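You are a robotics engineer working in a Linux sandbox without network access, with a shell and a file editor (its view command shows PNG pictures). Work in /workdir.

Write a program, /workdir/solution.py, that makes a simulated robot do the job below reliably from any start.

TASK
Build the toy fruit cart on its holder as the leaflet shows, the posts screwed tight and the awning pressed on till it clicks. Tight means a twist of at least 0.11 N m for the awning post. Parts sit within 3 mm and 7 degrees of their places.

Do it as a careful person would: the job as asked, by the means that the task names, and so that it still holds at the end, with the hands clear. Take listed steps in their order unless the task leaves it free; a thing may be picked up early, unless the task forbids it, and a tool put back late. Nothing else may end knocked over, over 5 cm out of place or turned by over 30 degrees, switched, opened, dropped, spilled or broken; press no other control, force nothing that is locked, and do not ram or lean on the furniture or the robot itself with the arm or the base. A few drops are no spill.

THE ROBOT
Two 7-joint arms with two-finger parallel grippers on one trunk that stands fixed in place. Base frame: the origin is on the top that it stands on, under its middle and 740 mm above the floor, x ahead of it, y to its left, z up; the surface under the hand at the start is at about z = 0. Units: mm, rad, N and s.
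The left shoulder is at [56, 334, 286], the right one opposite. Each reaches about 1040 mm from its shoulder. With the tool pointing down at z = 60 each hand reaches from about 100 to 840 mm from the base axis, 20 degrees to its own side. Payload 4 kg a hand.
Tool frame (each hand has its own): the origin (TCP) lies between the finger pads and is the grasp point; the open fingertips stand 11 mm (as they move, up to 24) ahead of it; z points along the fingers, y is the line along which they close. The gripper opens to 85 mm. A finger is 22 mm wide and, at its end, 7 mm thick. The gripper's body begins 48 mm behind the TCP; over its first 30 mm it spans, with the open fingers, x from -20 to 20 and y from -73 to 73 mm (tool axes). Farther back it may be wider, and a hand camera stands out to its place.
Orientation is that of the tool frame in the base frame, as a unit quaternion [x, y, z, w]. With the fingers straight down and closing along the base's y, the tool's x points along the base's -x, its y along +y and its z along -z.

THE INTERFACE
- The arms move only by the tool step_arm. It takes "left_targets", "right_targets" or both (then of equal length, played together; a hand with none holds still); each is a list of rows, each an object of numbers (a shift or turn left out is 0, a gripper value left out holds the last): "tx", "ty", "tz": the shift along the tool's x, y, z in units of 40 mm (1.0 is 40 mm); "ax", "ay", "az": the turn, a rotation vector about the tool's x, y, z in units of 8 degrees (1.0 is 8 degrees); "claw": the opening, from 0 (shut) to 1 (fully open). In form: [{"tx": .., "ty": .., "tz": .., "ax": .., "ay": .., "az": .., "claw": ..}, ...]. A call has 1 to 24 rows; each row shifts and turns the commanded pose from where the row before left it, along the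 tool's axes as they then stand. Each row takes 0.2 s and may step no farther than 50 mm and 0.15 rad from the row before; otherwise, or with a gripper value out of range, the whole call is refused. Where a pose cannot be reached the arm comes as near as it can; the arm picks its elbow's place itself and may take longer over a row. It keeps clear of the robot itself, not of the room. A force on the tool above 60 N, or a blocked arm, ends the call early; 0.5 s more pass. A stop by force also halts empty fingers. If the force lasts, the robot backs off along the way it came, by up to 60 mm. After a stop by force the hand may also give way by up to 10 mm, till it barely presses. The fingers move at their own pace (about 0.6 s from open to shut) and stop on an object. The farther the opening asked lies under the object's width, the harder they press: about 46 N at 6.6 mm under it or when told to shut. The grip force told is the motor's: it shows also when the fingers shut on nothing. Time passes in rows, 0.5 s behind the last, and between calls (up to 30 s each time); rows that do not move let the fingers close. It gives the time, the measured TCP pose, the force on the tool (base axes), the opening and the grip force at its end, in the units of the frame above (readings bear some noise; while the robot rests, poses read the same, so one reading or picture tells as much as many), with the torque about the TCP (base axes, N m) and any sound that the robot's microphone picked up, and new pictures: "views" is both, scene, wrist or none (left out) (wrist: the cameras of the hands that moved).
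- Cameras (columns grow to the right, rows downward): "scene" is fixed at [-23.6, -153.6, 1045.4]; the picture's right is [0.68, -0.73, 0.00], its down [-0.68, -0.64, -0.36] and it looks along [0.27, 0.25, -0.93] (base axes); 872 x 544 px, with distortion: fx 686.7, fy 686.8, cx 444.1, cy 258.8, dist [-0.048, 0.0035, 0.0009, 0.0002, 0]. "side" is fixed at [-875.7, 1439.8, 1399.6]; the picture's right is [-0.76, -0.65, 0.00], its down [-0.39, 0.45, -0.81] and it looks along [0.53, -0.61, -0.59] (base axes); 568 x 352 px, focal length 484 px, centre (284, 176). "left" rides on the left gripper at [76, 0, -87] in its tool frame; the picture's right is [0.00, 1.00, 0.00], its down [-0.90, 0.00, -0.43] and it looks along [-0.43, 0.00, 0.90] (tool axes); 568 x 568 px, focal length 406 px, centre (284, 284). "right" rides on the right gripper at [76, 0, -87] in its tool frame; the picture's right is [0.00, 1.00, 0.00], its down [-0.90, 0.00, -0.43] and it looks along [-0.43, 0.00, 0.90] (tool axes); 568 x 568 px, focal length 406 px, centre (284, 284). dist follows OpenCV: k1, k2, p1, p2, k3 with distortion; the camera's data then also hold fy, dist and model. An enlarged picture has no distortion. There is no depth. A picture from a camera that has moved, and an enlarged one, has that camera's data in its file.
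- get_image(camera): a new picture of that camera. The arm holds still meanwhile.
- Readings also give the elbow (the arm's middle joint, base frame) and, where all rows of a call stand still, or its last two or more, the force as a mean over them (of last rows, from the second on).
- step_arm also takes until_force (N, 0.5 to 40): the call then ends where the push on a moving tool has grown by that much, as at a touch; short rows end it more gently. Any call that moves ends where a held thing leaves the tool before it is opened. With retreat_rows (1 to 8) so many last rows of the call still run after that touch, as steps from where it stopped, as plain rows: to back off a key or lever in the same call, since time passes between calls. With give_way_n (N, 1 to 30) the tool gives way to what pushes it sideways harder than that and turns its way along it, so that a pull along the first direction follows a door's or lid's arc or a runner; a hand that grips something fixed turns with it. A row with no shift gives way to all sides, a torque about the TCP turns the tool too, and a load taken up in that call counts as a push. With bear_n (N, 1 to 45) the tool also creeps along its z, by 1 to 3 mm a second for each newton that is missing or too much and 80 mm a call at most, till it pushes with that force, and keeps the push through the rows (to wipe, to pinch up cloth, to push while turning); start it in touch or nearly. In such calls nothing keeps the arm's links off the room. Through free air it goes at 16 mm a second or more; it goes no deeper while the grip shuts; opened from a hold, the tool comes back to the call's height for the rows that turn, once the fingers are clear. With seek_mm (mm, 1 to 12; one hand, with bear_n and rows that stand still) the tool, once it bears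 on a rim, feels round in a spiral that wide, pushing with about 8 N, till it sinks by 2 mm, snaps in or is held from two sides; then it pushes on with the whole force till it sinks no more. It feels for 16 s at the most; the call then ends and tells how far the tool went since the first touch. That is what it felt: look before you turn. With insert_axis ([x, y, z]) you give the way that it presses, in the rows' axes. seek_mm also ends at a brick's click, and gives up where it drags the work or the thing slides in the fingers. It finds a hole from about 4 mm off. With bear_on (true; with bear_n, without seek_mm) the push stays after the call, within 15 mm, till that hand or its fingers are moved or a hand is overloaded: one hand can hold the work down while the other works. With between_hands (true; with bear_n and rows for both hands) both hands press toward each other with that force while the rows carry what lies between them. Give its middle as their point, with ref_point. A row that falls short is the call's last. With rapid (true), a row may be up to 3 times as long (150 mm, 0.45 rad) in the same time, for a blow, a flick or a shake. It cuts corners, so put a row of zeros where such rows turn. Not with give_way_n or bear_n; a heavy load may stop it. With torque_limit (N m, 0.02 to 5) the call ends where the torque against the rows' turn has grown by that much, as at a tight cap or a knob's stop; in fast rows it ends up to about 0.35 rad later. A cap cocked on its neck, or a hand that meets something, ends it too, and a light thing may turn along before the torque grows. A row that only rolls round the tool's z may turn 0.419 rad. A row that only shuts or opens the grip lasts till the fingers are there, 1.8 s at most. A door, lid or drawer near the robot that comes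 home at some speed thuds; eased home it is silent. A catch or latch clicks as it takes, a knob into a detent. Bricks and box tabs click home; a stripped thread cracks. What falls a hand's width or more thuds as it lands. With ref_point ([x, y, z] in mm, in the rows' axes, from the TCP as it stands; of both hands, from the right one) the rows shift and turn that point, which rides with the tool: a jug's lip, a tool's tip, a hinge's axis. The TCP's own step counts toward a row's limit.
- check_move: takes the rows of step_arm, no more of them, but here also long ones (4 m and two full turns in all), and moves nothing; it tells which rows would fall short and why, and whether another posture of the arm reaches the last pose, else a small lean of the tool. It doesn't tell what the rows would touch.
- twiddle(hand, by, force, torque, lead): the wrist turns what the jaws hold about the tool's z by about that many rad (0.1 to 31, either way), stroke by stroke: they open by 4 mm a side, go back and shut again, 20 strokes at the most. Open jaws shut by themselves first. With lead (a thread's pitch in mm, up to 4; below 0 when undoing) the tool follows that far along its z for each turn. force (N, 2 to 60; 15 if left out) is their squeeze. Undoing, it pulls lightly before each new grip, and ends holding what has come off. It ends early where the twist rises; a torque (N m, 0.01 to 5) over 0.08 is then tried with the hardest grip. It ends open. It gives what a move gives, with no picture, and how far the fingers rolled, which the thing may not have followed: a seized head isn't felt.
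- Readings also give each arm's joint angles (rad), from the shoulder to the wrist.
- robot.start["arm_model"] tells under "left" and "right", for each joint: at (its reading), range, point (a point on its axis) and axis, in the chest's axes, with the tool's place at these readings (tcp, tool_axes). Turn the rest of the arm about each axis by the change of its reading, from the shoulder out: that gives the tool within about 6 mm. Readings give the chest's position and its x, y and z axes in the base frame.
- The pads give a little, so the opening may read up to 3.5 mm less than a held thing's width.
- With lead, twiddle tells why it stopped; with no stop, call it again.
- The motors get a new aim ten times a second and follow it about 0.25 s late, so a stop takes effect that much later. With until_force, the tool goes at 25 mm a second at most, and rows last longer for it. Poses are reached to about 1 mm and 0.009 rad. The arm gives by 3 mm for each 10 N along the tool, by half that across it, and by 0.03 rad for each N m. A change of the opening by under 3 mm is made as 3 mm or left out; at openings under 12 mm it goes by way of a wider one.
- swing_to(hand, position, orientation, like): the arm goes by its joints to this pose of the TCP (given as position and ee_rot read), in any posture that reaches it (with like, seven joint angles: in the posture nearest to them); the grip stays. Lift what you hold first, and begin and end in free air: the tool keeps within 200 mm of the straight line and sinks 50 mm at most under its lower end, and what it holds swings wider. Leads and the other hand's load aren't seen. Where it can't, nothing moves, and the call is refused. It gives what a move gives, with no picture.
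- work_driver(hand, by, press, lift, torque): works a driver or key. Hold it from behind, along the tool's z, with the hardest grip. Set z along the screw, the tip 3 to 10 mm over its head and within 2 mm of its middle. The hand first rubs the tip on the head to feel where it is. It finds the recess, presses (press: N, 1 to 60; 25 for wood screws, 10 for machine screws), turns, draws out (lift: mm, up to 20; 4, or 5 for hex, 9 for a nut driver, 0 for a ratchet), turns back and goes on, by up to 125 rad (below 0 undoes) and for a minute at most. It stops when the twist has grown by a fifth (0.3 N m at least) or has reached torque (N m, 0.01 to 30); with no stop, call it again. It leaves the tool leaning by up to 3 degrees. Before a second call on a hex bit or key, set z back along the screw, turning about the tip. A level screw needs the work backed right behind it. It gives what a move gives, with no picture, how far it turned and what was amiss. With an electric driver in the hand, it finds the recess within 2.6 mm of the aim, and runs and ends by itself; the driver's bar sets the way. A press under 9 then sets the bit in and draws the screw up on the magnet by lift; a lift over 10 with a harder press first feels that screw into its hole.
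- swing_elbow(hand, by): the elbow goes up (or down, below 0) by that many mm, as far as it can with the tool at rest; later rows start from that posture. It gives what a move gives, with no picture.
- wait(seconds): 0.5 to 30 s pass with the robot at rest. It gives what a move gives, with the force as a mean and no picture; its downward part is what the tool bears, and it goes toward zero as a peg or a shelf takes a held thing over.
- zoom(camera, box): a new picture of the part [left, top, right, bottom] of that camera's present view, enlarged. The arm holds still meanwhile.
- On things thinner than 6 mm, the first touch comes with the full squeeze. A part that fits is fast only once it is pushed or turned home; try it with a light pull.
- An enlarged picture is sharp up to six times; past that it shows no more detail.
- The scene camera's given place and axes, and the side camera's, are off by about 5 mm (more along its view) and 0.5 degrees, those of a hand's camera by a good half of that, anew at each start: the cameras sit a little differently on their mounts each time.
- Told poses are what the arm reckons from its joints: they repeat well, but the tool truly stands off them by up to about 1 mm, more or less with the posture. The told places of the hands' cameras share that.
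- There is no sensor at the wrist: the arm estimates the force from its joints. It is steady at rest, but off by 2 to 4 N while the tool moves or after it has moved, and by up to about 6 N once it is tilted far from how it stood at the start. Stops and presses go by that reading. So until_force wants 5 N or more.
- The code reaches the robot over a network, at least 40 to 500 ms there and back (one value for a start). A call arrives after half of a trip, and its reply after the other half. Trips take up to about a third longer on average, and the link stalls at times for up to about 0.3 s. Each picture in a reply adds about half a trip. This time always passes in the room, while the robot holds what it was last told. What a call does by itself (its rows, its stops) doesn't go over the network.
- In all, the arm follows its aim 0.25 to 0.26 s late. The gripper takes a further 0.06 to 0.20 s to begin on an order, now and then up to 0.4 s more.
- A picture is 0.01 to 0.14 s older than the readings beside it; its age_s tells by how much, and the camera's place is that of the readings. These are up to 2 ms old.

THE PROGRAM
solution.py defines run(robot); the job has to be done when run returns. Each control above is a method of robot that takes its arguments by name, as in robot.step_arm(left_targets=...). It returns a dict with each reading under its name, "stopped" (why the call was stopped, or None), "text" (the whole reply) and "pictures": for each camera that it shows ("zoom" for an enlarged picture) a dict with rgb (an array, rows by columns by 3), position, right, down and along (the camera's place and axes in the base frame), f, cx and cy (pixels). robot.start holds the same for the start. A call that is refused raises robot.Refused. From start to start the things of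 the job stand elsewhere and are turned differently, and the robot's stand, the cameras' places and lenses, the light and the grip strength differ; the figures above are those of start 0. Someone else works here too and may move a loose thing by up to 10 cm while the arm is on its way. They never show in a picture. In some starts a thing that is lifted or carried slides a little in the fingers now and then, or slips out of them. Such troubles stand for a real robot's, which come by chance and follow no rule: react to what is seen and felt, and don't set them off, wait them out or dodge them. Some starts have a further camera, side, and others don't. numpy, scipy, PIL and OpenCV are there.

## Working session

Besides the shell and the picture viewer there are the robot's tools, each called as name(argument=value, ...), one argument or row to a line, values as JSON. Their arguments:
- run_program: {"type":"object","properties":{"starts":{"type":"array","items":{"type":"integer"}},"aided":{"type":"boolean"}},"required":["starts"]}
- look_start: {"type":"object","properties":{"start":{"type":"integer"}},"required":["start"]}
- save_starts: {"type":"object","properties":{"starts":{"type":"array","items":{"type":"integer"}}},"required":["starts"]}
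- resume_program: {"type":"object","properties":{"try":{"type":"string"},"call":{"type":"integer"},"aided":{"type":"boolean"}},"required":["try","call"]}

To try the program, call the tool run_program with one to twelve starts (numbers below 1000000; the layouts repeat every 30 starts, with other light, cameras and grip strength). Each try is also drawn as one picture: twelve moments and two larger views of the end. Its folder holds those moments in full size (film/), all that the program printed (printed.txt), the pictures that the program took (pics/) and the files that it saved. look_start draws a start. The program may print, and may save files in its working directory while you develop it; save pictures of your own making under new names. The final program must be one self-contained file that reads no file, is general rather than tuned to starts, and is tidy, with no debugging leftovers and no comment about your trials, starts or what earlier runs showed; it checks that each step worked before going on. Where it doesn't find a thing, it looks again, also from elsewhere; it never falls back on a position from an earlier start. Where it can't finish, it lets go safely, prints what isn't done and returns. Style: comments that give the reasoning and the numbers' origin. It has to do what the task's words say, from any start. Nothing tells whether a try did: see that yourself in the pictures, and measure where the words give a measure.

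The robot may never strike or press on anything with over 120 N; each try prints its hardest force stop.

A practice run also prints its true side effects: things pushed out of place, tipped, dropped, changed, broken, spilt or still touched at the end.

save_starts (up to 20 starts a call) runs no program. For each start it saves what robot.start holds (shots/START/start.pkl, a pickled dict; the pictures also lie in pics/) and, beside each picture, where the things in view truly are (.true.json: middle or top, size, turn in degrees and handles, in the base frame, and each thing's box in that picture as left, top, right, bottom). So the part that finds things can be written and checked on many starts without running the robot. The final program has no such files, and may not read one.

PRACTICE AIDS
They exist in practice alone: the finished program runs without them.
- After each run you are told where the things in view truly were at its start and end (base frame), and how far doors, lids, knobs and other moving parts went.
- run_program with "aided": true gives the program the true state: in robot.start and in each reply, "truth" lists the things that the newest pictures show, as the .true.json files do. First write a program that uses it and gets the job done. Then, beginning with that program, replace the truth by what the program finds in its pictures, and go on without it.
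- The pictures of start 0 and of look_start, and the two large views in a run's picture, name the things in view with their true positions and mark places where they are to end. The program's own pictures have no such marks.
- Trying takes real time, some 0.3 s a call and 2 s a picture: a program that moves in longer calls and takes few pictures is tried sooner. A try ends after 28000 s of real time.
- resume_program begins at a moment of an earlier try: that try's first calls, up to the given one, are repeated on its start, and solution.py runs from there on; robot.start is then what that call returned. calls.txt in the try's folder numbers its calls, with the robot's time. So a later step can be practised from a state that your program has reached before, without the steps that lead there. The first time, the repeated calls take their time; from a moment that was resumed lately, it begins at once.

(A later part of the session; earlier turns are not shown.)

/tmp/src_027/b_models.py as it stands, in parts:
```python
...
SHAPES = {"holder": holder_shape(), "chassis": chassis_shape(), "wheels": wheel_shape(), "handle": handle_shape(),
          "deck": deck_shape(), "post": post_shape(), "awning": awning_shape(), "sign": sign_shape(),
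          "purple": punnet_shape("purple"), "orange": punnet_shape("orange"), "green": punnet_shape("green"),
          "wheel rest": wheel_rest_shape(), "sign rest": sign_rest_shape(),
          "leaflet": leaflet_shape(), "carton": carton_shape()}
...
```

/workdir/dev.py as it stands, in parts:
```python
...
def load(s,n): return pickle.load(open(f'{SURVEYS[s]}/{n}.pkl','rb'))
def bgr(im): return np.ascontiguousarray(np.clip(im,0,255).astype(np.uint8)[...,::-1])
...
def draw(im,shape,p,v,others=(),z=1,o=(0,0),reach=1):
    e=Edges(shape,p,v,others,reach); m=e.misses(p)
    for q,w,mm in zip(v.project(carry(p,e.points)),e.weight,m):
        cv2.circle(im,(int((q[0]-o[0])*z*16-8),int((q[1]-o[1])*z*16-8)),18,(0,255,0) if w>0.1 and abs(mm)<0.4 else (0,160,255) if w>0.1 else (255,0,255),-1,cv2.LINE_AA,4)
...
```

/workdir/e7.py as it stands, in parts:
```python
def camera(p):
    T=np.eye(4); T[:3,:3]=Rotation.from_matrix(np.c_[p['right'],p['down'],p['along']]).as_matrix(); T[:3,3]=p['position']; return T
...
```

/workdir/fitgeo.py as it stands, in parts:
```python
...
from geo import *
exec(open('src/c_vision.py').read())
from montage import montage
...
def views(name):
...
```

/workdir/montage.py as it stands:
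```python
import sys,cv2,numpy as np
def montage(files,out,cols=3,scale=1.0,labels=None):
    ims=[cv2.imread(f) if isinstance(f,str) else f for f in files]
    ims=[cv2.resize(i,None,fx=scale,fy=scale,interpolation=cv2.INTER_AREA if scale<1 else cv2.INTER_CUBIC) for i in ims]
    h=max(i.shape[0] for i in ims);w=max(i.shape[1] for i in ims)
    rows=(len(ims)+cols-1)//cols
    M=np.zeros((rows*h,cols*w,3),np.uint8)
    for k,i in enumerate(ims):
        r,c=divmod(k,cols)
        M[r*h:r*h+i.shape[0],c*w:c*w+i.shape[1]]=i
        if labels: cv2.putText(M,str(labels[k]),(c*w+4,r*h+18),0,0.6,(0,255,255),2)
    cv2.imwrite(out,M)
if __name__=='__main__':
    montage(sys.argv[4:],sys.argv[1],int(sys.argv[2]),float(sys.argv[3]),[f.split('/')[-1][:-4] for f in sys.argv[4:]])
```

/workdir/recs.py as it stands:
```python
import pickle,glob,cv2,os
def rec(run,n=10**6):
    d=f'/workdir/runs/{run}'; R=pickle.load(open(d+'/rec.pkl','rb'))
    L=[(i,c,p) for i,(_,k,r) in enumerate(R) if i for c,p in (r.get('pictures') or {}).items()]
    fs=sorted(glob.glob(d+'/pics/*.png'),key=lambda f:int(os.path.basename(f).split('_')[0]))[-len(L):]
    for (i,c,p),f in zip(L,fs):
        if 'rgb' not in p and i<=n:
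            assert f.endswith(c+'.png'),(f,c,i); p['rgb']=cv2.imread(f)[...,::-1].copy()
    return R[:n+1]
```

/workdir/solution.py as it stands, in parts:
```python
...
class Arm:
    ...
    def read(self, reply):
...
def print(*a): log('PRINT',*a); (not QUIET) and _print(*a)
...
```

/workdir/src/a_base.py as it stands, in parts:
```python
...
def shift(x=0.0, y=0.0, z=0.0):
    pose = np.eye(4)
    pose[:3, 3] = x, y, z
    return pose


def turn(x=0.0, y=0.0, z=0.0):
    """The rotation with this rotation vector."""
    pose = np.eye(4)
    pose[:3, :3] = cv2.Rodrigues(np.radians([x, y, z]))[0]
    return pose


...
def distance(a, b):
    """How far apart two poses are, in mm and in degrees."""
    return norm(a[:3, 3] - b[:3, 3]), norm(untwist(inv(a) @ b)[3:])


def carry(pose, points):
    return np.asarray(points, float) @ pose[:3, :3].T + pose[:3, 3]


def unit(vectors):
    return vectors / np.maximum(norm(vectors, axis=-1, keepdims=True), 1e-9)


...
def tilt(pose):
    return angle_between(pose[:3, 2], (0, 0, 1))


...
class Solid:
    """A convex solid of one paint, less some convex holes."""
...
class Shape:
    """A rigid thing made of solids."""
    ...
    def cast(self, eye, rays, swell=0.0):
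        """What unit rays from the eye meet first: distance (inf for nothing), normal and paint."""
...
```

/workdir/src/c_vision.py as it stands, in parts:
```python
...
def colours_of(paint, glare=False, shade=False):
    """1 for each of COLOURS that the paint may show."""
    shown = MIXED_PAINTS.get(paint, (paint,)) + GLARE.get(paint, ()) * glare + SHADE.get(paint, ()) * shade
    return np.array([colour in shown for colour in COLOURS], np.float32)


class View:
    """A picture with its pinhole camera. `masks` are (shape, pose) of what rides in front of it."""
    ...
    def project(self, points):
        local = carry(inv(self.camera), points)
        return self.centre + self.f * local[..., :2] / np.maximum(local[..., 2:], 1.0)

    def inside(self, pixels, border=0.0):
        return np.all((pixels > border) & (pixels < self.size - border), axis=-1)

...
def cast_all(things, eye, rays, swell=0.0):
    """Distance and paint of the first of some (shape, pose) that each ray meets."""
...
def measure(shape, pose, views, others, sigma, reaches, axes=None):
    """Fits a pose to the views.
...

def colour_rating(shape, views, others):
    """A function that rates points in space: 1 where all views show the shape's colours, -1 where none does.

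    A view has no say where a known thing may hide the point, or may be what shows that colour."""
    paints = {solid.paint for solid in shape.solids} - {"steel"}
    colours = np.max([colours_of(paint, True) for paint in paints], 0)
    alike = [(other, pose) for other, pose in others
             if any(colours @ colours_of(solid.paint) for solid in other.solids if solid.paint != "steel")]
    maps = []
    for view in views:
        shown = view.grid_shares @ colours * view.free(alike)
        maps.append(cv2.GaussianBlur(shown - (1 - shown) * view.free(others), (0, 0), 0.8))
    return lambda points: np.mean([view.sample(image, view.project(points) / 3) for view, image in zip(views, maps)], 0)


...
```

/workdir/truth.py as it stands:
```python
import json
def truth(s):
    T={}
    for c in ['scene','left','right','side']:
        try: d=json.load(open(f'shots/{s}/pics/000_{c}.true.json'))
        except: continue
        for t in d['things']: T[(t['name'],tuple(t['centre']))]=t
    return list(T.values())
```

```bash
cd /workdir && awk '/^#/{n=$1} /^== (take|move_aside|find_again|find_near|inspect)|TROUBLE|^   (sight|tumbled|find_near|<listcomp>)/{print n,substr($0,1,140)}' runs/032_start7/log.txt | sed 's/ d\[[^]]*\]//' | awk '/tumbled/{split($0,a,"score "); sc=a[2]+0; if(sc>b){b=sc;l=$0}; t=1; next} t{print l; t=0;b=0} {print}' | grep -v "== find_again\|inspect" | cut -c1-130 | head -130
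```

```text
#31 == move_aside chassis[287.7 270.6 0.0 y91.7 t0.0]
#31 == take chassis[287.7 270.6 0.0 y91.7 t0.0] right lean0 pitch0 flip0 ((0, 0, 12), 5, 0, 58) o72
#36    sight chassis [291.5 269.9 0.1 y91.7 t0.1] share 0.79 score 0.32 fit1
#36    sight chassis [291.5 269.9 0.2 y-88.3 t0.1] share 0.88 score 0.37 fit2
#36 == move_aside chassis[291.5 269.9 0.2 y-88.3 t0.1]
#36 == take chassis[291.5 269.9 0.2 y-88.3 t0.1] right lean0 pitch0 flip0 ((0, 0, 12), 5, 0, 58) o72
#38    sight chassis [291.6 270.0 0.5 y-88.2 t0.1] share 0.91 score 0.36 fit3
#38    sight chassis [291.6 270.0 0.6 y91.8 t0.2] share 0.79 score 0.32 fit4
#48    sight chassis [240.7 300.2 0.5 y-44.6 t0.1] share 0.90 score 0.35 fit7
#48    sight chassis [240.7 300.3 0.6 y135.4 t0.1] share 0.78 score 0.31 fit8
#48 == take chassis[240.7 300.2 0.5 y-44.6 t0.1] right lean0 pitch0 flip0 ((0, 0, 12), 5, 0, 58) o72
#49    sight chassis [240.5 300.1 0.6 y-44.6 t0.1] share 0.91 score 0.36 fit9
#49    sight chassis [240.5 300.1 0.7 y135.4 t0.1] share 0.78 score 0.31 fit10
#54 !! TROUBLE the chassis slipped out of the fingers
#54 == find_near chassis[279.0 30.2 39.8 y-89.6 t0.1] 
#58    tumbled chassis [304.8 78.1 -5.1 y-85.0 t68.8] share 0.05 score 0.05 fit13
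#58    find_near chassis [280.5 67.4 -0.4 y97.2 t0.1] share 0.78 score 0.26 fit16
#58    find_near chassis [280.5 67.4 -0.4 y-82.8 t0.1] share 0.80 score 0.29 fit17
#58 == move_aside chassis[280.5 67.4 -0.4 y-82.8 t0.1]
#58 == take chassis[280.5 67.4 -0.4 y-82.8 t0.1] right lean0 pitch0 flip180 ((-12, 0, 12), 5, 0, 58) o72
#60    sight chassis [280.2 67.1 0.2 y-82.8 t0.2] share 0.84 score 0.36 fit18
#60    sight chassis [280.1 67.1 0.2 y97.2 t0.1] share 0.75 score 0.31 fit19
#70    sight chassis [180.5 121.9 -0.0 y0.2 t0.1] share 0.86 score 0.38 fit22
#70    sight chassis [180.5 122.0 -0.0 y-179.8 t0.1] share 0.76 score 0.33 fit23
#70 == take chassis[180.5 121.9 -0.0 y0.2 t0.1] right lean0 pitch0 flip0 ((0, 0, 12), 5, 0, 58) o72
#72    sight chassis [180.2 122.6 0.5 y0.1 t0.0] share 0.94 score 0.38 fit24
#72    sight chassis [180.2 122.6 0.6 y-179.8 t0.1] share 0.81 score 0.33 fit25
#85 == take wheels[422.5 505.2 24.9 y4.4 t0.0] left lean0 pitch0 flip0 ((0, -36, 0), -9.5, 0, 10.2) o24.2
#90    sight wheels [420.4 504.6 24.8 y4.3 t0.0] share 0.85 score 0.47 fit34
#95 !! TROUBLE the wheels slipped out of the fingers
#95 == find_near wheels[433.5 227.1 94.5 y-53.5 t0.2] 
#99    tumbled wheels [455.6 257.4 25.7 y-35.0 t82.3] share 0.70 score 0.29 fit35
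#99    find_near wheels [455.7 257.4 25.7 y145.6 t0.1] share 0.70 score 0.29 fit40
#102 == take wheels[409.6 285.3 24.9 y99.0 t0.0] left lean0 pitch0 flip180 ((0, 36, 0), -9.5, 0, 10.2) o24.2
#104    sight wheels [412.0 283.2 26.1 y104.3 t0.1] share 0.71 score 0.36 fit43
#117 == take wheels[455.6 257.4 25.7 y145.7 t0.1] left lean0 pitch0 flip0 ((0, -36, 0), -9.5, 0, 10.2) o24.2
#119    sight wheels [464.0 251.4 25.4 y147.2 t0.2] share 0.25 score 0.13 fit52
#119 == find_near wheels[455.6 257.4 25.7 y145.7 t0.1] 
#122    tumbled wheels [471.1 247.1 25.6 y145.8 t78.7] share 0.74 score 0.31 fit53
#122    find_near wheels [471.1 247.1 25.6 y146.0 t0.2] share 0.73 score 0.31 fit58
#122 == take wheels[471.1 247.1 25.6 y146.0 t0.0] left lean0 pitch0 flip180 ((0, -36, 0), -9.5, 0, 10.2) o24.2
#123    sight wheels [470.8 246.9 25.4 y146.0 t0.1] share 0.74 score 0.41 fit59
#128 !! TROUBLE the wheels slipped out of the fingers
#128 == find_near wheels[437.3 198.4 95.8 y94.1 t0.3] 
#132    tumbled wheels [435.4 205.2 25.1 y-68.6 t67.3] share 0.71 score 0.29 fit60
#132    find_near wheels [435.4 205.3 25.1 y111.8 t0.4] share 0.71 score 0.29 fit65
#135 == take wheels[435.4 205.2 25.1 y111.8 t0.2] left lean0 pitch0 flip0 ((0, -36, 0), -9.5, 0, 10.2) o24.2
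#136    sight wheels [435.3 205.1 24.8 y112.0 t0.1] share 0.88 score 0.46 fit69
#149 == take handle[149.6 285.4 0.0 y109.3 t0.0] right lean0 pitch0 flip0 ((-35, 0, 5.6), 2.6, 0, 11) o25
#154    sight handle [155.0 285.2 0.2 y109.6 t0.1] share 0.84 score 0.38 fit78
#159 !! TROUBLE the handle slipped out of the fingers
#159 == find_near handle[178.1 242.5 70.2 y153.5 t0.1] 
#163    tumbled handle [170.7 250.7 3.1 y143.5 t82.0] share 0.39 score 0.12 fit79
#163    find_near handle [165.4 243.8 0.2 y152.2 t0.8] share 0.83 score 0.38 fit84
#167 == take handle[165.4 243.8 0.2 y152.2 t0.8] right lean0 pitch0 flip0 ((-35, 0, 5.6), 2.6, 0, 11) o25
#169    sight handle [165.1 243.6 -0.1 y152.2 t0.3] share 0.94 score 0.49 fit89
#190 == move_aside deck[430.0 -10.6 -0.0 y85.6 t0.0] deck
#190 == take deck[430.0 -10.6 -0.0 y85.6 t0.0] right lean8 pitch0 flip0 ((25, 0, 2.1), 0.9, 0, 58) o72
#192    sight deck [429.4 -15.7 0.7 y85.7 t0.4] share 0.94 score 0.35 fit105
#203    sight deck [450.6 -60.8 0.8 y-88.6 t0.1] share 0.97 score 0.39 fit108
#203 == take deck[450.6 -60.8 0.8 y-88.6 t0.1] right lean8 pitch0 flip0 ((0, 0, 2.1), 0.9, 0, 58) o72
#204    sight deck [450.5 -60.6 0.7 y-88.6 t0.2] share 0.99 score 0.43 fit109
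#209 !! TROUBLE the deck slipped out of the fingers
#209 == find_near deck[429.1 0.4 85.4 y-89.3 t0.2] 
#213    tumbled deck [449.5 -55.7 -18.6 y-84.2 t87.2] share 0.10 score 0.06 fit110
#213    find_near deck [452.3 -54.2 0.9 y89.1 t0.2] share 0.97 score 0.33 fit115
#217 == take deck[452.3 -54.2 0.9 y89.1 t0.2] right lean-8 pitch0 flip0 ((-10, 0, 2.1), 0.9, 0, 58) o72
#219    sight deck [451.3 -54.2 0.3 y89.1 t0.4] share 0.97 score 0.36 fit121
#233 == take post[294.9 -336.3 -0.0 y-15.5 t0.0] right lean0 pitch0 flip0 ((0, 0, 84), 12, 0, 16) o30
#234    sight post [294.3 -331.3 0.5 y-15.4 t0.3] share 1.00 score 0.41 fit130
#239 !! TROUBLE the post slipped out of the fingers
#239 == find_near post[379.1 -101.4 129.7 y-58.4 t0.3] 
#243    tumbled post [421.7 -161.0 11.8 y168.7 t88.4] share 0.95 score 0.51 fit131
#247 == take post[355.8 -170.5 -0.0 y-14.5 t0.0] right lean0 pitch0 flip0 ((0, 0, 84), 12, 0, 16) o30
#248    sight post [360.3 -170.5 0.6 y-16.8 t0.3] share 0.96 score 0.36 fit138
#271 == move_aside post[421.7 -161.0 11.8 y-98.4 t88.4] post
#271 == take post[421.7 -161.0 11.8 y-98.4 t88.4] right lean-48 pitch92 flip0 ((0, 0, 60), 4, 0, 16) o30
#273    sight post [419.1 -162.5 10.7 y-115.0 t88.4] share 0.66 score 0.28 fit147
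#273 == move_aside post[419.1 -162.5 10.7 y-98.5 t88.4] post
#273 == take post[419.1 -162.5 10.7 y-98.5 t88.4] right lean-48 pitch92 flip0 ((0, 0, 35), 4, 0, 16) o30
#274    sight post [419.3 -162.4 10.7 y-96.1 t88.3] share 0.77 score 0.32 fit148
#285    sight post [420.2 -211.3 0.1 y-88.7 t0.3] share 1.00 score 0.29 fit151
#285 == take post[420.2 -211.3 0.1 y-88.7 t0.3] right lean0 pitch0 flip0 ((0, 0, 84), 12, 0, 16) o30
#286    sight post [420.0 -210.5 0.4 y-93.0 t0.1] share 1.00 score 0.45 fit152
#291 !! TROUBLE the post slipped out of the fingers
#291 == find_near post[419.6 -204.0 70.1 y-95.7 t0.2] 
#295    tumbled post [419.4 -210.1 0.3 y-164.5 t0.1] share 0.97 score 0.27 fit153
#295    find_near post [419.6 -210.1 0.3 y-5.8 t0.1] share 0.98 score 0.27 fit158
#295 == take post[419.4 -210.1 0.3 y15.5 t0.1] right lean0 pitch0 flip180 ((0, 0, 84), 12, 0, 16) o30
#296    sight post [419.4 -210.3 0.0 y15.2 t0.1] share 0.99 score 0.36 fit159
#319 == take purple[209.9 -309.9 -0.0 y147.2 t0.0] left lean0 pitch0 flip0 ((0, 0, 12.5), 0, 0, 44) o58
#325    sight purple [214.1 -306.6 -1.1 y149.6 t0.9] share 0.56 score 0.26 fit188
#325    sight purple [214.9 -307.1 0.4 y-124.1 t0.4] share 0.88 score 0.51 fit189
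#325 == take purple[214.9 -307.1 0.4 y-124.1 t0.4] left lean0 pitch0 flip0 ((0, 0, 12.5), 0, 0, 44) o58
#326    sight purple [215.3 -307.0 0.8 y-124.3 t0.2] share 0.89 score 0.51 fit190
#326    sight purple [216.0 -305.9 2.0 y-34.3 t2.2] share 0.53 score 0.18 fit191
#331 !! TROUBLE the purple slipped out of the fingers
#331 == find_near purple[298.5 -68.4 160.2 y-102.5 t0.1] 
#335    tumbled purple [270.6 -24.4 20.8 y-177.5 t89.8] share 0.71 score 0.29 fit196
#335 == move_aside purple[270.6 -24.4 20.8 y-177.5 t89.8] purple
#335 == take purple[270.6 -24.4 20.8 y-177.5 t89.8] right lean-40 pitch90 flip0 ((0, 0, 12.5), 0, 0, 44) o58
#339    sight purple [269.7 -24.7 19.9 y15.1 t89.9] share 0.92 score 0.47 fit197
#339    sight purple [267.9 -21.8 22.5 y34.9 t88.0] share 0.50 score 0.21 fit198
#350    sight purple [240.2 120.2 0.2 y-178.8 t0.5] share 0.89 score 0.44 fit201
#350    sight purple [239.5 120.5 0.1 y-89.2 t2.4] share 0.45 score 0.15 fit202
#350 == take purple[240.2 120.2 0.2 y-178.8 t0.5] right lean0 pitch0 flip180 ((0, 0, 12.5), 0, 0, 44) o58
#352    sight purple [241.7 121.3 0.3 y-178.7 t0.2] share 0.96 score 0.59 fit203
#352    sight purple [240.4 121.2 2.2 y-88.5 t1.5] share 0.51 score 0.18 fit204
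#365 == take orange[204.9 22.7 0.0 y22.1 t0.0] right lean0 pitch0 flip0 ((0, 0, 12.5), 0, 0, 44) o58
#367    sight orange [209.3 26.0 -0.3 y22.9 t0.9] share 0.18 score 0.05 fit213
#367    sight orange [209.6 26.4 -0.6 y112.5 t0.3] share 0.19 score 0.05 fit214
#367 == find_near orange[204.9 22.7 0.0 y22.1 t0.0] 
#371    tumbled orange [157.5 -25.9 2.8 y-72.2 t85.4] share 0.27 score 0.09 fit216
#371    find_near orange [140.2 -29.4 0.1 y22.3 t0.9] share 0.78 score 0.29 fit220
#371    find_near orange [142.0 -26.7 1.0 y111.2 t7.9] share 0.52 score 0.16 fit221
#371 == take orange[140.2 -29.4 0.1 y22.3 t0.9] right lean0 pitch0 flip0 ((0, 0, 12.5), 0, 0, 44) o58
#372    sight orange [139.3 -29.0 0.6 y22.3 t0.2] share 0.91 score 0.45 fit222
#372    sight orange [137.2 -29.5 1.6 y113.8 t3.7] share 0.51 score 0.16 fit223
#377 !! TROUBLE the orange slipped out of the fingers
#377 == find_near orange[244.7 19.7 85.3 y-59.4 t0.5] 
#381    tumbled orange [239.3 -0.1 10.9 y-146.0 t82.6] share 0.40 score 0.11 fit225
#381    find_near orange [226.7 15.5 0.3 y138.8 t0.6] share 0.66 score 0.29 fit229
#381    find_near orange [228.5 13.9 0.1 y-131.3 t5.6] share 0.46 score 0.15 fit230
#385 == take orange[226.7 15.5 0.3 y138.8 t0.6] right lean0 pitch0 flip0 ((0, 0, 12.5), 0, 0, 44) o58
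#387    sight orange [225.6 15.4 0.2 y138.9 t0.1] share 0.82 score 0.44 fit233
#387    sight orange [227.2 13.7 1.1 y-131.3 t4.9] share 0.48 score 0.16 fit234
#404 == take green[171.4 -154.4 -0.0 y-171.7 t0.0] left lean0 pitch0 flip0 ((0, 0, 12.5), 0, 0, 44) o58
#409    sight green [170.8 -145.6 0.4 y-171.7 t0.1] share 0.94 score 0.52 fit243
#409    sight green [172.2 -145.6 1.5 y-84.4 t2.0] share 0.54 score 0.18 fit244
#414 !! TROUBLE the green slipped out of the fingers
```

```bash
cd /workdir && mkdir -p cases && cat > mkcases.py <<'E'
# extracts the inputs of every search near a spot: mkcases.py run N
import sys,os,pickle,time
os.environ['OMP_NUM_THREADS']='1'; os.environ['OPENBLAS_NUM_THREADS']='1'
run=sys.argv[1]; n=int(sys.argv[2])
G={'__name__':'sol'}; p=f'/workdir/runs/{run}/solution.py'; exec(compile(open(p).read(),p,'exec'),G)
G['REPLAY']=(run,n); G['SAVE']=False; G['QUIET']=True; G['KEEP']=[]
class End(BaseException): pass
class R:
    class Refused(Exception): pass
    def __getattr__(s,n):
        def f(**k): raise End()
        return f
def nm(sh): return ([k for k,v in G['SHAPES'].items() if v is sh] or [[(s.corners,s.paint,[h.corners for h in s.holes]) for s in sh.solids]+[sh.spacing]])[0]
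_t=G['tumbled']; _f=G['Job'].find_near; last={}
def t(shape,views,others,near):
    last['d']=dict(name=nm(shape),near=near,views=[(v.rgb.round().astype('uint8'),v.f,v.centre,v.camera,v.table,[(nm(s),q) for s,q in v.masks]) for v in views],others=[(nm(s),q) for s,q in others])
    return _t(shape,views,others,near)
def f(self,thing,spot,*a):
    r=_f(self,thing,spot,*a)
    if 'd' in last: pickle.dump(dict(last.pop('d'),found=thing.pose if r else None),open(f'/workdir/cases/{run}_{len(G["_REC"])-1}.pkl','wb'))
    return r
G['tumbled']=t; G['Job'].find_near=f
try: G['run'](R())
except End: pass
print(run,G['_LOG'][-1][:200])
E
(timeout 560 python3 mkcases.py 032_start7 490 &  (timeout 280 python3 mkcases.py 032_start2 232; timeout 270 python3 mkcases.py 027_start8 197) ; wait); ls cases
```

```text
032_start2 #232 step_arm right n24  t=797 [292.7 32.0 141.9 y-16.0 t0.2] w85.3 F[ 2.2  1.1 -0.5] M[-0.03  0.43  0.06]  
027_start8 == stand_back
032_start7 #490 step_arm left n24  t=1661 [434.6 239.5 379.3 y-91.3 t6.2] w72.2 F[-1.9  0.1 -0.3] M[-0.05 -0.09  0.04]  
027_start8_145.pkl
027_start8_160.pkl
027_start8_193.pkl
027_start8_197.pkl
032_start2_102.pkl
032_start2_132.pkl
032_start2_161.pkl
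032_start2_199.pkl
032_start2_229.pkl
032_start2_59.pkl
032_start2_91.pkl
032_start7_122.pkl
032_start7_132.pkl
032_start7_163.pkl
032_start7_213.pkl
032_start7_243.pkl
032_start7_295.pkl
032_start7_335.pkl
032_start7_371.pkl
032_start7_381.pkl
032_start7_417.pkl
032_start7_453.pkl
032_start7_485.pkl
032_start7_58.pkl
032_start7_99.pkl
```

```bash
cd /workdir && ( (timeout 280 python3 mkcases.py 027_start0 174; timeout 270 python3 mkcases.py 029_start8 76) &  (timeout 280 python3 mkcases.py 026_start6 400; timeout 270 python3 mkcases.py 026_start0 100) ; wait); ls cases | wc -l
```

```text
027_start0 == stand_back
026_start6 #400 step_arm left n24  t=1581 [377.7 423.5 339.3 y-101.7 t13.1] w85.2 F[-0.3 -0.6 -1.2] M[ 0.18  0.28 -0.25]  
029_start8 #76 step_arm right n8 {'until_force': 10} t=999 [379.3 -73.4 34.9 y148.9 t0.5] w58.5 F[-1.5  0.4  0.8] M[ 0.09 -0.16  0.14]  
026_start0 == wriggle  
46
```

```bash
cd /workdir && ls cases | tr '\n' ' ' && cat > tc.py <<'E'
from dev import *
from functools import lru_cache
def _mk(d): return SHAPES[d] if isinstance(d,str) else Shape(*[Solid(*s) for s in d[:-1]],spacing=d[-1])
def case(n):
    d=pickle.load(open(f'/workdir/cases/{n}.pkl','rb')); V=[]
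    for rgb,f,ce,cam,table,m in d['views']:
        w=View(dict(rgb=rgb,f=f,cx=ce[0],cy=ce[1]),cam,[(_mk(s),q) for s,q in m]); w.rgb=rgb.astype(np.float32); w.table=table; V.append(w)
    return d['name'],V,[(_mk(s),q) for s,q in d['others']],d['near'],d['found']
CASES=sorted(os.path.basename(p)[:-4] for p in glob.glob('/workdir/cases/*.pkl'))
if __name__=='__main__':
    ims=[]
    for n in sys.argv[1:]:
        name,V,o,near,found=case(n)
        for v in V:
            im=bgr(v.rgb)
            if found is not None: draw(im,SHAPES[name],found,v,o)
            ims.append(im)
    montage(ims,'v/a.png',3,0.75,[n for n in sys.argv[1:] for _ in range(3)])
E
python3 tc.py 027_start0_138 032_start7_381 032_start7_485
```

```text
026_start0_42.pkl 026_start6_104.pkl 026_start6_112.pkl 026_start6_120.pkl 026_start6_142.pkl 026_start6_150.pkl 026_start6_165.pkl 026_start6_173.pkl 026_start6_181.pkl 026_start6_202.pkl 026_start6_331.pkl 026_start6_352.pkl 026_start6_360.pkl 026_start6_368.pkl 026_start6_389.pkl 026_start6_397.pkl 027_start0_138.pkl 027_start0_170.pkl 027_start0_174.pkl 027_start0_73.pkl 027_start8_145.pkl 027_start8_160.pkl 027_start8_193.pkl 027_start8_197.pkl 029_start8_72.pkl 032_start2_102.pkl 032_start2_132.pkl 032_start2_161.pkl 032_start2_199.pkl 032_start2_229.pkl 032_start2_59.pkl 032_start2_91.pkl 032_start7_122.pkl 032_start7_132.pkl 032_start7_163.pkl 032_start7_213.pkl 032_start7_243.pkl 032_start7_295.pkl 032_start7_335.pkl 032_start7_371.pkl 032_start7_381.pkl 032_start7_417.pkl 032_start7_453.pkl 032_start7_485.pkl 032_start7_58.pkl 032_start7_99.pkl 
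```

View /workdir/v/a.png

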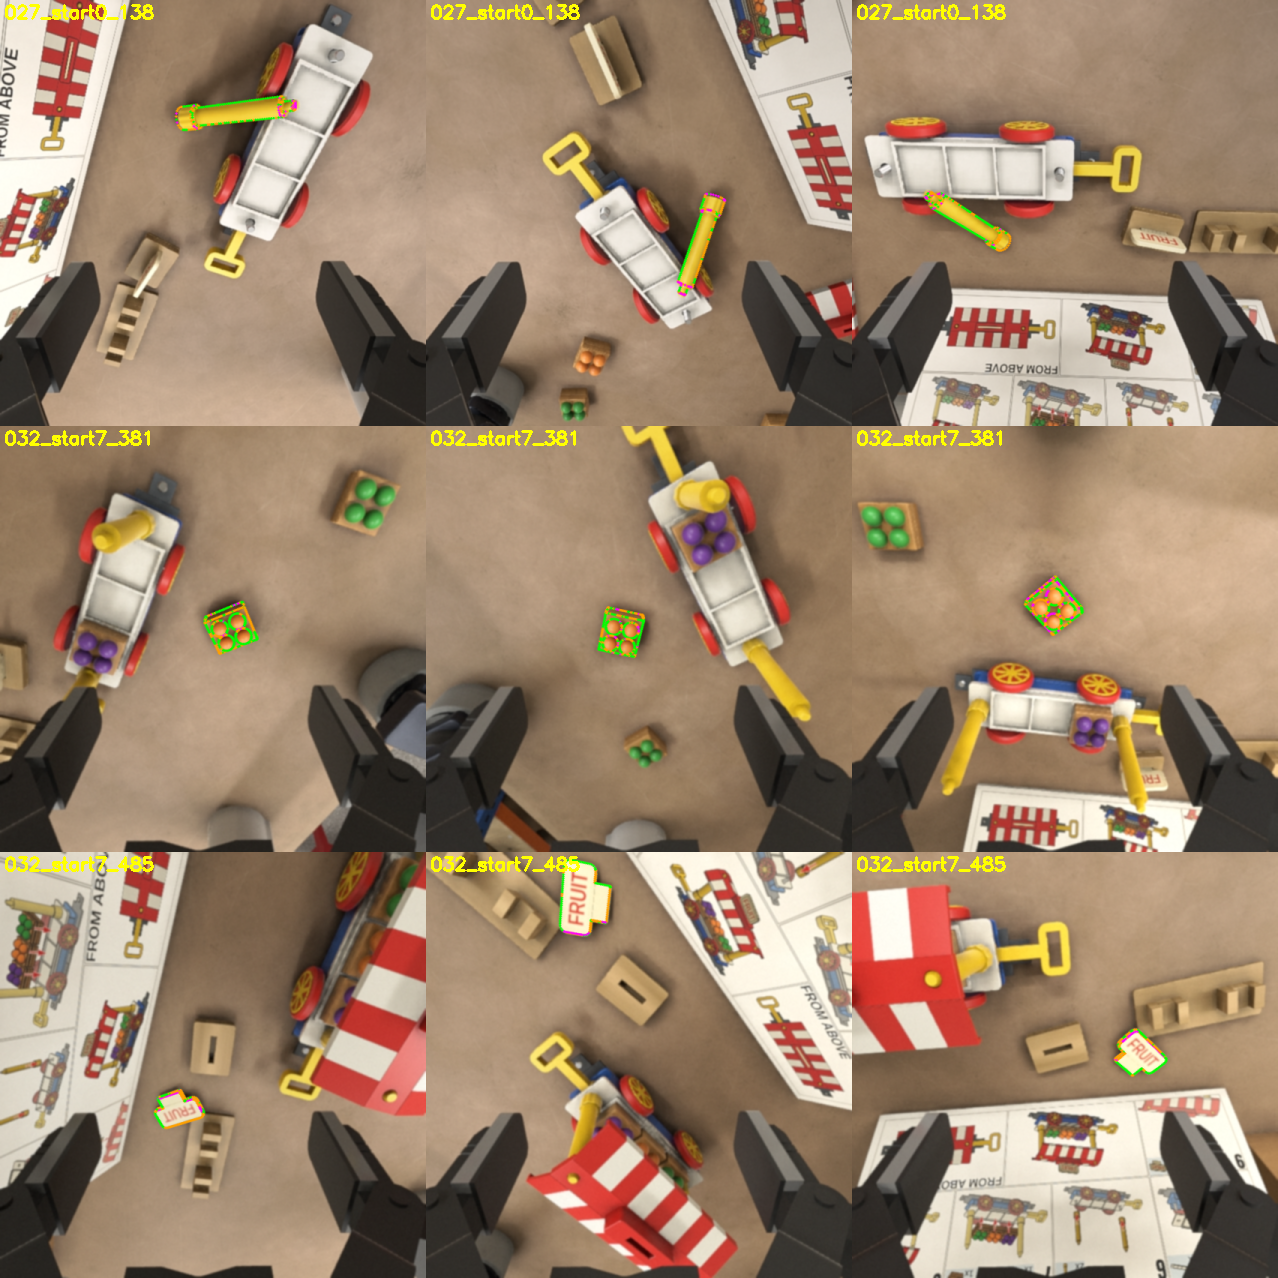

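```bash
cd /workdir && cp src/c_vision.py /tmp/c_vision_old.py && python3 - <<'E'
p='src/c_vision.py'; s=open(p).read()
a=s.index('def colour_rating')
s=s[:a]+'''# ---------------------------------------------------------------- searching for what has fallen

def sphere(count):
    """So many evenly spread directions."""
    k = np.arange(count)
    z, around = 1 - (2 * k + 1) / count, k * math.pi * (3 - math.sqrt(5))
    return np.c_[np.sqrt(1 - z * z) * np.cos(around), np.sqrt(1 - z * z) * np.sin(around), z]


WAYS = sphere(150)


@lru_cache(maxsize=None)
def silhouettes(shape):
    """The shape from each of WAYS: 40 points on it, their paints, and 40 points just beside it; about its middle."""
    step, random = shape.radius / 26, np.random.default_rng(0)
    grid = step * np.array(list(product(range(-32, 33), range(-32, 33), [0])))
    points, paints = [], []
    for way in WAYS:
        eye = 1e4 * way
        rays = unit(Rotation.align_vectors([way], [(0, 0, 1)])[0].apply(grid) - eye)
        far, _, paint = shape.cast(eye + shape.middle, rays)
        hit = np.flatnonzero(np.isfinite(far))
        gap, nearest = cKDTree(grid[hit]).query(grid)
        on = random.choice(hit[paint[hit] != "steel"], 40)
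        beside = random.choice(np.flatnonzero((gap > 1.2 * step + 0.5) & (gap < 2.5 * step + 2)), 40)
        both = np.r_[on, beside]
        points.append(eye + rays[both] * far[hit[nearest[both]], None])
        paints.append(paint[on])
    return np.array(points, np.float32), np.array(paints)


class Tumbled:
    """Looks for a thing that lies any way up, on anything, in pictures from several sides."""

    def __init__(self, shape, views, others):
        self.shape, self.views, self.others = shape, views, others
        self.points, paints = silhouettes(shape)
        names, index = np.unique(paints, return_inverse=True)
        self.layers = np.c_[index.reshape(paints.shape), np.full(paints.shape, len(names))]
        colours = np.max([colours_of(name, True) for name in names], 0)
        self.maps, self.depths, self.evidence = [], [], []
        for view in views:
            # A known thing may hide this one, or may be what shows its colours: such pixels have no say.
            eye, rays, size = view.camera[:3, 3], view.rays(view.grid.reshape(-1, 2)), view.grid.shape[:2]
            far, paint = cast_all(others + view.masks, eye, rays, 1.0)
            kinds, index = np.unique(paint, return_inverse=True)
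            alike = np.array([colours @ colours_of(kind, True) > 0 for kind in kinds])[index].reshape(size)
            own = cv2.dilate(alike.astype(np.uint8), np.ones((3, 3))) == 0
            shown = view.grid_shares @ colours * own
            on = [view.grid_shares @ (colours_of(name, True) + colours) * np.where(own, 1, 0.6) - 1 for name in names]
            self.maps.append(np.stack([cv2.GaussianBlur(np.float32(image), (0, 0), 0.7) for image in on + [-shown]], -1))
            self.depths.append(far.reshape(size))
            self.evidence.append(shown)

    def lookup(self, number, points):
        """The grid's row and column at which a view shows the points, and whether it can."""
        view = self.views[number]
        pixels = view.project(points)
        column, row = np.moveaxis(np.clip(pixels / 3, 0, np.array(view.grid.shape[1::-1]) - 1).astype(int), -1, 0)
        bare = norm(points - view.camera[:3, 3], axis=-1) < self.depths[number][row, column] + 4
        return row, column, view.inside(pixels) & bare

    def lump(self, near):
        """The middle of the thickest lump of space within 160 mm of `near` that shows the thing's colours, or None."""
        line = np.arange(-160, 161, 4)
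        cells = np.stack(np.meshgrid(near[0] + line, near[1] + line, np.arange(2, 190, 4)), -1).reshape(-1, 3)
        votes = 0
        for number, shown in enumerate(self.evidence):
            row, column, open_view = self.lookup(number, cells)
            votes += (2 * shown[row, column] - 1) * open_view
        lump = cells[votes > 1.3]
        if len(lump) < 10:
            return None
        tree, some = cKDTree(lump), lump[::1 + len(lump) // 500]
        middle = some[tree.query_ball_point(some, 20, return_length=True).argmax()]
        for _ in range(3):
            middle = lump[tree.query_ball_point(middle, 1.2 * self.shape.radius)].mean(0)
        return middle

    def rate(self, turns, places):
        """For each turn and place of the middle: its paints should show on it, and not beside it."""
        total = 0
        for number, view in enumerate(self.views):
            way = (np.einsum("nij,ni->nj", turns, view.camera[:3, 3] - places) @ WAYS.T).argmax(1)
            row, column, open_view = self.lookup(number, self.points[way] @ turns.swapaxes(1, 2) + places[:, None])
            total += 2 * (self.maps[number][row, column, self.layers[way]] * open_view).mean(1)
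        return total / len(self.views)

    def fits(self, near):
        """Many guesses climb side by side, by ever smaller random steps, and the worse ones drop out.

        The edges then decide between the last few and their mirror images."""
        shape, middle, random = self.shape, self.lump(near), np.random.default_rng(0)
        if middle is None:
            return []
        hull = shape.corners[ConvexHull(shape.corners).vertices] - shape.middle
        turns = Rotation.random(6000, random_state=0).as_matrix()
        places = np.tile(middle, (6000, 1))
        worth = self.rate(turns, places)
        for count, size in ((200, 1), (150, 0.8), (100, 0.65), (70, 0.5), (50, 0.4), (35, 0.3), (25, 0.2), (15, 0.15), (10, 0.1)):
            best = np.repeat(np.argsort(-worth)[:count], 50)
            steps = size * random.normal(size=(len(best), 6)) * (np.arange(len(best)) % 50 > 0)[:, None]
            turns = Rotation.from_rotvec(0.25 * steps[:, :3]).as_matrix() @ turns[best]
            places = places[best] + (2 + shape.radius / 10) * steps[:, 3:]
            places[:, 2] = np.maximum(places[:, 2], -(turns[:, 2] @ hull.T).min(1))
            worth = self.rate(turns, places)
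            best = 50 * np.arange(count) + worth.reshape(count, 50).argmax(1)
            turns, places, worth = turns[best], places[best], worth[best]
        poses = []
        for k in np.argsort(-worth):
            pose = shift(*places[k])
            pose[:3, :3] = turns[k]
            if len(poses) < 3 and all(distance(pose, other)[1] > 15 for other in poses):
                poses.append(pose)
        poses += [poses[0] @ flip for flip in (turn(x=180), turn(y=180), turn(z=180), turn(z=90))]
        self.poses=[pose @ shift(*-shape.middle) for pose in poses]; self.worth=worth.max()
        return [measure(shape, pose @ shift(*-shape.middle), self.views, self.others, (4, 4, 4, 6, 6, 6), (4, 3, 2, 1))
                for pose in poses]
'''
open(p,'w').write(s)
E
cat > tt.py <<'E'
from tc import *
def agree(sh,a,b):
    A,B=carry(a,sh.skin),carry(b,sh.skin); return np.percentile(cKDTree(B).query(A)[0],95)
sel=[n for n in CASES if not sys.argv[1:] or any(a in n for a in sys.argv[1:])]
if os.environ.get('H'): sel=sel[int(os.environ['H'])::2]
for n in sel:
    name,V,o,near,found=case(n); sh=SHAPES[name]; t=time.time()
    T=Tumbled(sh,V,o); t1=time.time()-t; fits=T.fits(near); t2=time.time()-t
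    if not fits: print(n,name,len(V),'NO LUMP',found is not None); continue
    k=max(range(len(fits)),key=lambda k:fits[k].score); f=fits[k]
    ref=''
    if found is not None:
        g=measure(sh,found,V,o,(2,2,2,2,2,2),(2,1)); ref=f"ref {g.share:.2f} {g.score:.2f} t{tilt(found):.0f} rate {T.rate(found[None,:3,:3],carry(found,sh.middle)[None])[0]:.2f} raw {agree(sh,T.poses[0],found):.1f} diff {agree(sh,f.pose,found):.1f}"
    print(n,name,len(V),f"k{k} worth {T.worth:.2f} {f.share:.2f} {f.score:.2f} t{tilt(f.pose):.0f} {carry(f.pose,sh.middle).round()} |",ref,f"{t1:.0f} {t2:.0f}s",flush=True)
E
H=0 python3 tt.py > /tmp/a0 2>&1 & H=1 python3 tt.py > /tmp/a1 2>&1; wait; sort /tmp/a0 /tmp/a1 | cut -c1-150
```

```text
026_start0_42 chassis 3 k3 worth 0.88 0.87 0.29 t0 [255. 370.  20.] | ref 0.87 0.29 t0 rate 0.76 raw 4.5 diff 0.0 1 3s
026_start6_104 handle 3 k1 worth 0.74 0.80 0.40 t20 [348.  43.  46.] |  1 2s
026_start6_112 handle 3 k1 worth 0.74 0.81 0.40 t20 [348.  43.  47.] |  0 2s
026_start6_120 handle 3 k2 worth 0.74 0.81 0.44 t20 [348.  44.  47.] |  0 2s
026_start6_142 handle 3 k1 worth 0.72 0.79 0.44 t20 [347.  44.  46.] |  0 2s
026_start6_150 handle 3 k0 worth 0.70 0.81 0.43 t20 [347.  44.  46.] |  0 2s
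026_start6_165 handle 3 k1 worth 0.72 0.80 0.46 t20 [347.  44.  46.] |  0 2s
026_start6_173 handle 3 k1 worth 0.73 0.80 0.45 t20 [347.  44.  46.] |  0 2s
026_start6_181 handle 3 k1 worth 0.69 0.80 0.45 t20 [347.  44.  46.] |  0 2s
026_start6_202 handle 3 k2 worth 0.73 0.80 0.42 t20 [348.  43.  46.] | ref 0.80 0.41 t21 rate 0.61 raw 3.3 diff 2.7 0 2s
026_start6_331 green 3 k1 worth 0.52 0.84 0.44 t0 [ 535. -172.   15.] | ref 0.84 0.44 t0 rate 0.45 raw 3.7 diff 0.1 1 2s
026_start6_352 purple 3 k0 worth 0.44 0.67 0.37 t0 [346. -25.  58.] |  1 2s
026_start6_360 purple 3 k6 worth 0.43 0.64 0.37 t0 [346. -25.  57.] |  1 3s
026_start6_368 purple 3 k6 worth 0.41 0.66 0.38 t0 [346. -25.  58.] |  0 2s
026_start6_389 purple 3 k4 worth 0.35 0.38 0.10 t158 [451. 200.  18.] |  0 2s
026_start6_397 purple 3 k5 worth 0.32 0.21 0.08 t147 [449. 208.  18.] |  0 2s
027_start0_138 post 3 k2 worth 0.83 0.88 0.42 t60 [400.  67.  37.] | ref 0.85 0.38 t60 rate 0.79 raw 2.8 diff 2.7 1 2s
027_start0_170 post 3 k1 worth 0.76 0.97 0.60 t92 [423.  84.  10.] | ref 0.96 0.59 t92 rate 0.72 raw 3.3 diff 2.1 0 2s
027_start0_174 post 3 k6 worth 0.79 0.97 0.53 t92 [424.  85.   9.] | ref 0.96 0.54 t92 rate 0.72 raw 2.9 diff 1.5 0 2s
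027_start0_73 wheels 3 k0 worth 0.76 0.74 0.35 t111 [105. 156.  25.] | ref 0.73 0.35 t0 rate 0.68 raw 2.5 diff 2.1 1 3s
027_start8_145 post 3 k1 worth 0.79 0.98 0.37 t0 [ 431. -196.   55.] | ref 0.99 0.37 t0 rate 0.72 raw 2.7 diff 2.1 0 2s
027_start8_160 post 3 k0 worth 0.87 0.78 0.35 t71 [359. -29.  28.] | ref 0.79 0.35 t71 rate 0.78 raw 3.6 diff 1.9 0 2s
027_start8_193 post 3 k1 worth 0.82 0.94 0.47 t92 [363. -39.  10.] | ref 0.92 0.47 t92 rate 0.76 raw 2.2 diff 1.5 0 2s
027_start8_197 post 3 k6 worth 0.82 0.94 0.46 t92 [363. -39.  10.] | ref 0.92 0.45 t92 rate 0.74 raw 3.4 diff 2.1 0 2s
029_start8_72 purple 3 k0 worth 0.42 0.74 0.35 t1 [380. -74.  16.] | ref 0.74 0.35 t1 rate 0.41 raw 2.0 diff 0.0 0 2s
032_start2_102 wheels 3 k2 worth 0.77 0.75 0.36 t60 [216.  27.  24.] | ref 0.74 0.36 t0 rate 0.74 raw 2.7 diff 1.6 0 2s
032_start2_132 wheels 3 k2 worth 0.81 0.65 0.29 t104 [386. -23.  36.] | ref 0.66 0.29 t17 rate 0.64 raw 2.3 diff 2.1 1 3s
032_start2_161 handle 3 k1 worth 0.73 0.88 0.42 t1 [242.  37.   8.] | ref 0.87 0.42 t0 rate 0.60 raw 3.9 diff 0.1 0 2s
032_start2_199 deck 3 k5 worth 0.84 0.94 0.50 t178 [447.  13.   1.] | ref 0.92 0.35 t0 rate 0.80 raw 5.8 diff 8.7 1 3s
032_start2_229 post 3 k2 worth 0.78 0.91 0.61 t121 [301. 143.  31.] | ref 0.90 0.61 t121 rate 0.69 raw 2.0 diff 1.7 0 2s
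032_start2_59 chassis 3 k0 worth 0.89 0.91 0.32 t2 [259. 152.  24.] | ref 0.91 0.32 t2 rate 0.87 raw 1.4 diff 0.1 0 3s
032_start2_91 wheels 3 k1 worth 0.76 0.73 0.37 t36 [207.  50.  25.] | ref 0.73 0.36 t0 rate 0.69 raw 2.6 diff 2.0 0 2s
032_start7_122 wheels 3 k1 worth 0.64 0.72 0.31 t7 [471. 247.  26.] | ref 0.72 0.30 t0 rate 0.65 raw 8.3 diff 2.2 0 2s
032_start7_132 wheels 3 k1 worth 0.46 0.72 0.30 t129 [435. 205.  25.] | ref 0.71 0.29 t0 rate 0.63 raw 14.3 diff 2.1 0 2s
032_start7_163 handle 3 k2 worth 0.63 0.84 0.38 t1 [195. 228.   8.] | ref 0.83 0.38 t1 rate 0.65 raw 5.4 diff 0.1 0 2s
032_start7_213 deck 3 k5 worth 0.89 0.98 0.47 t179 [452. -54.   1.] | ref 0.96 0.33 t0 rate 0.86 raw 5.3 diff 8.5 1 3s
032_start7_243 post 3 k1 worth 0.79 0.94 0.52 t92 [ 414. -215.   10.] | ref 0.94 0.52 t92 rate 0.73 raw 1.7 diff 2.0 0 2s
032_start7_295 post 3 k1 worth 0.80 0.98 0.28 t0 [ 420. -210.   55.] | ref 0.98 0.26 t0 rate 0.66 raw 2.4 diff 2.0 0 2s
032_start7_335 purple 3 k1 worth 0.49 0.70 0.26 t92 [262. -12.  20.] | ref 0.72 0.29 t90 rate 0.39 raw 4.2 diff 1.7 0 2s
032_start7_371 orange 3 k1 worth 0.59 0.78 0.29 t1 [140. -30.  15.] | ref 0.77 0.29 t1 rate 0.54 raw 3.5 diff 1.5 1 2s
032_start7_381 orange 3 k3 worth 0.55 0.66 0.29 t0 [226.  16.  15.] | ref 0.66 0.29 t1 rate 0.45 raw 4.1 diff 0.1 1 2s
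032_start7_417 green 3 k1 worth 0.64 0.83 0.39 t0 [256. -36.  16.] | ref 0.83 0.39 t0 rate 0.55 raw 2.2 diff 0.1 1 3s
032_start7_453 awning 3 k1 worth 0.83 0.93 0.41 t0 [ 544. -135.   17.] | ref 0.93 0.41 t0 rate 0.80 raw 2.4 diff 0.0 1 4s
032_start7_485 sign 3 k0 worth 0.46 0.91 0.36 t86 [463. 257.   7.] | ref 0.90 0.36 t86 rate 0.35 raw 3.9 diff 1.5 1 2s
032_start7_58 chassis 3 k3 worth 0.92 0.80 0.29 t0 [281.  67.  20.] | ref 0.80 0.28 t0 rate 0.88 raw 3.5 diff 0.0 0 2s
032_start7_99 wheels 3 k2 worth 0.66 0.70 0.29 t97 [456. 257.  26.] | ref 0.70 0.29 t0 rate 0.58 raw 2.9 diff 2.1 0 2s
```

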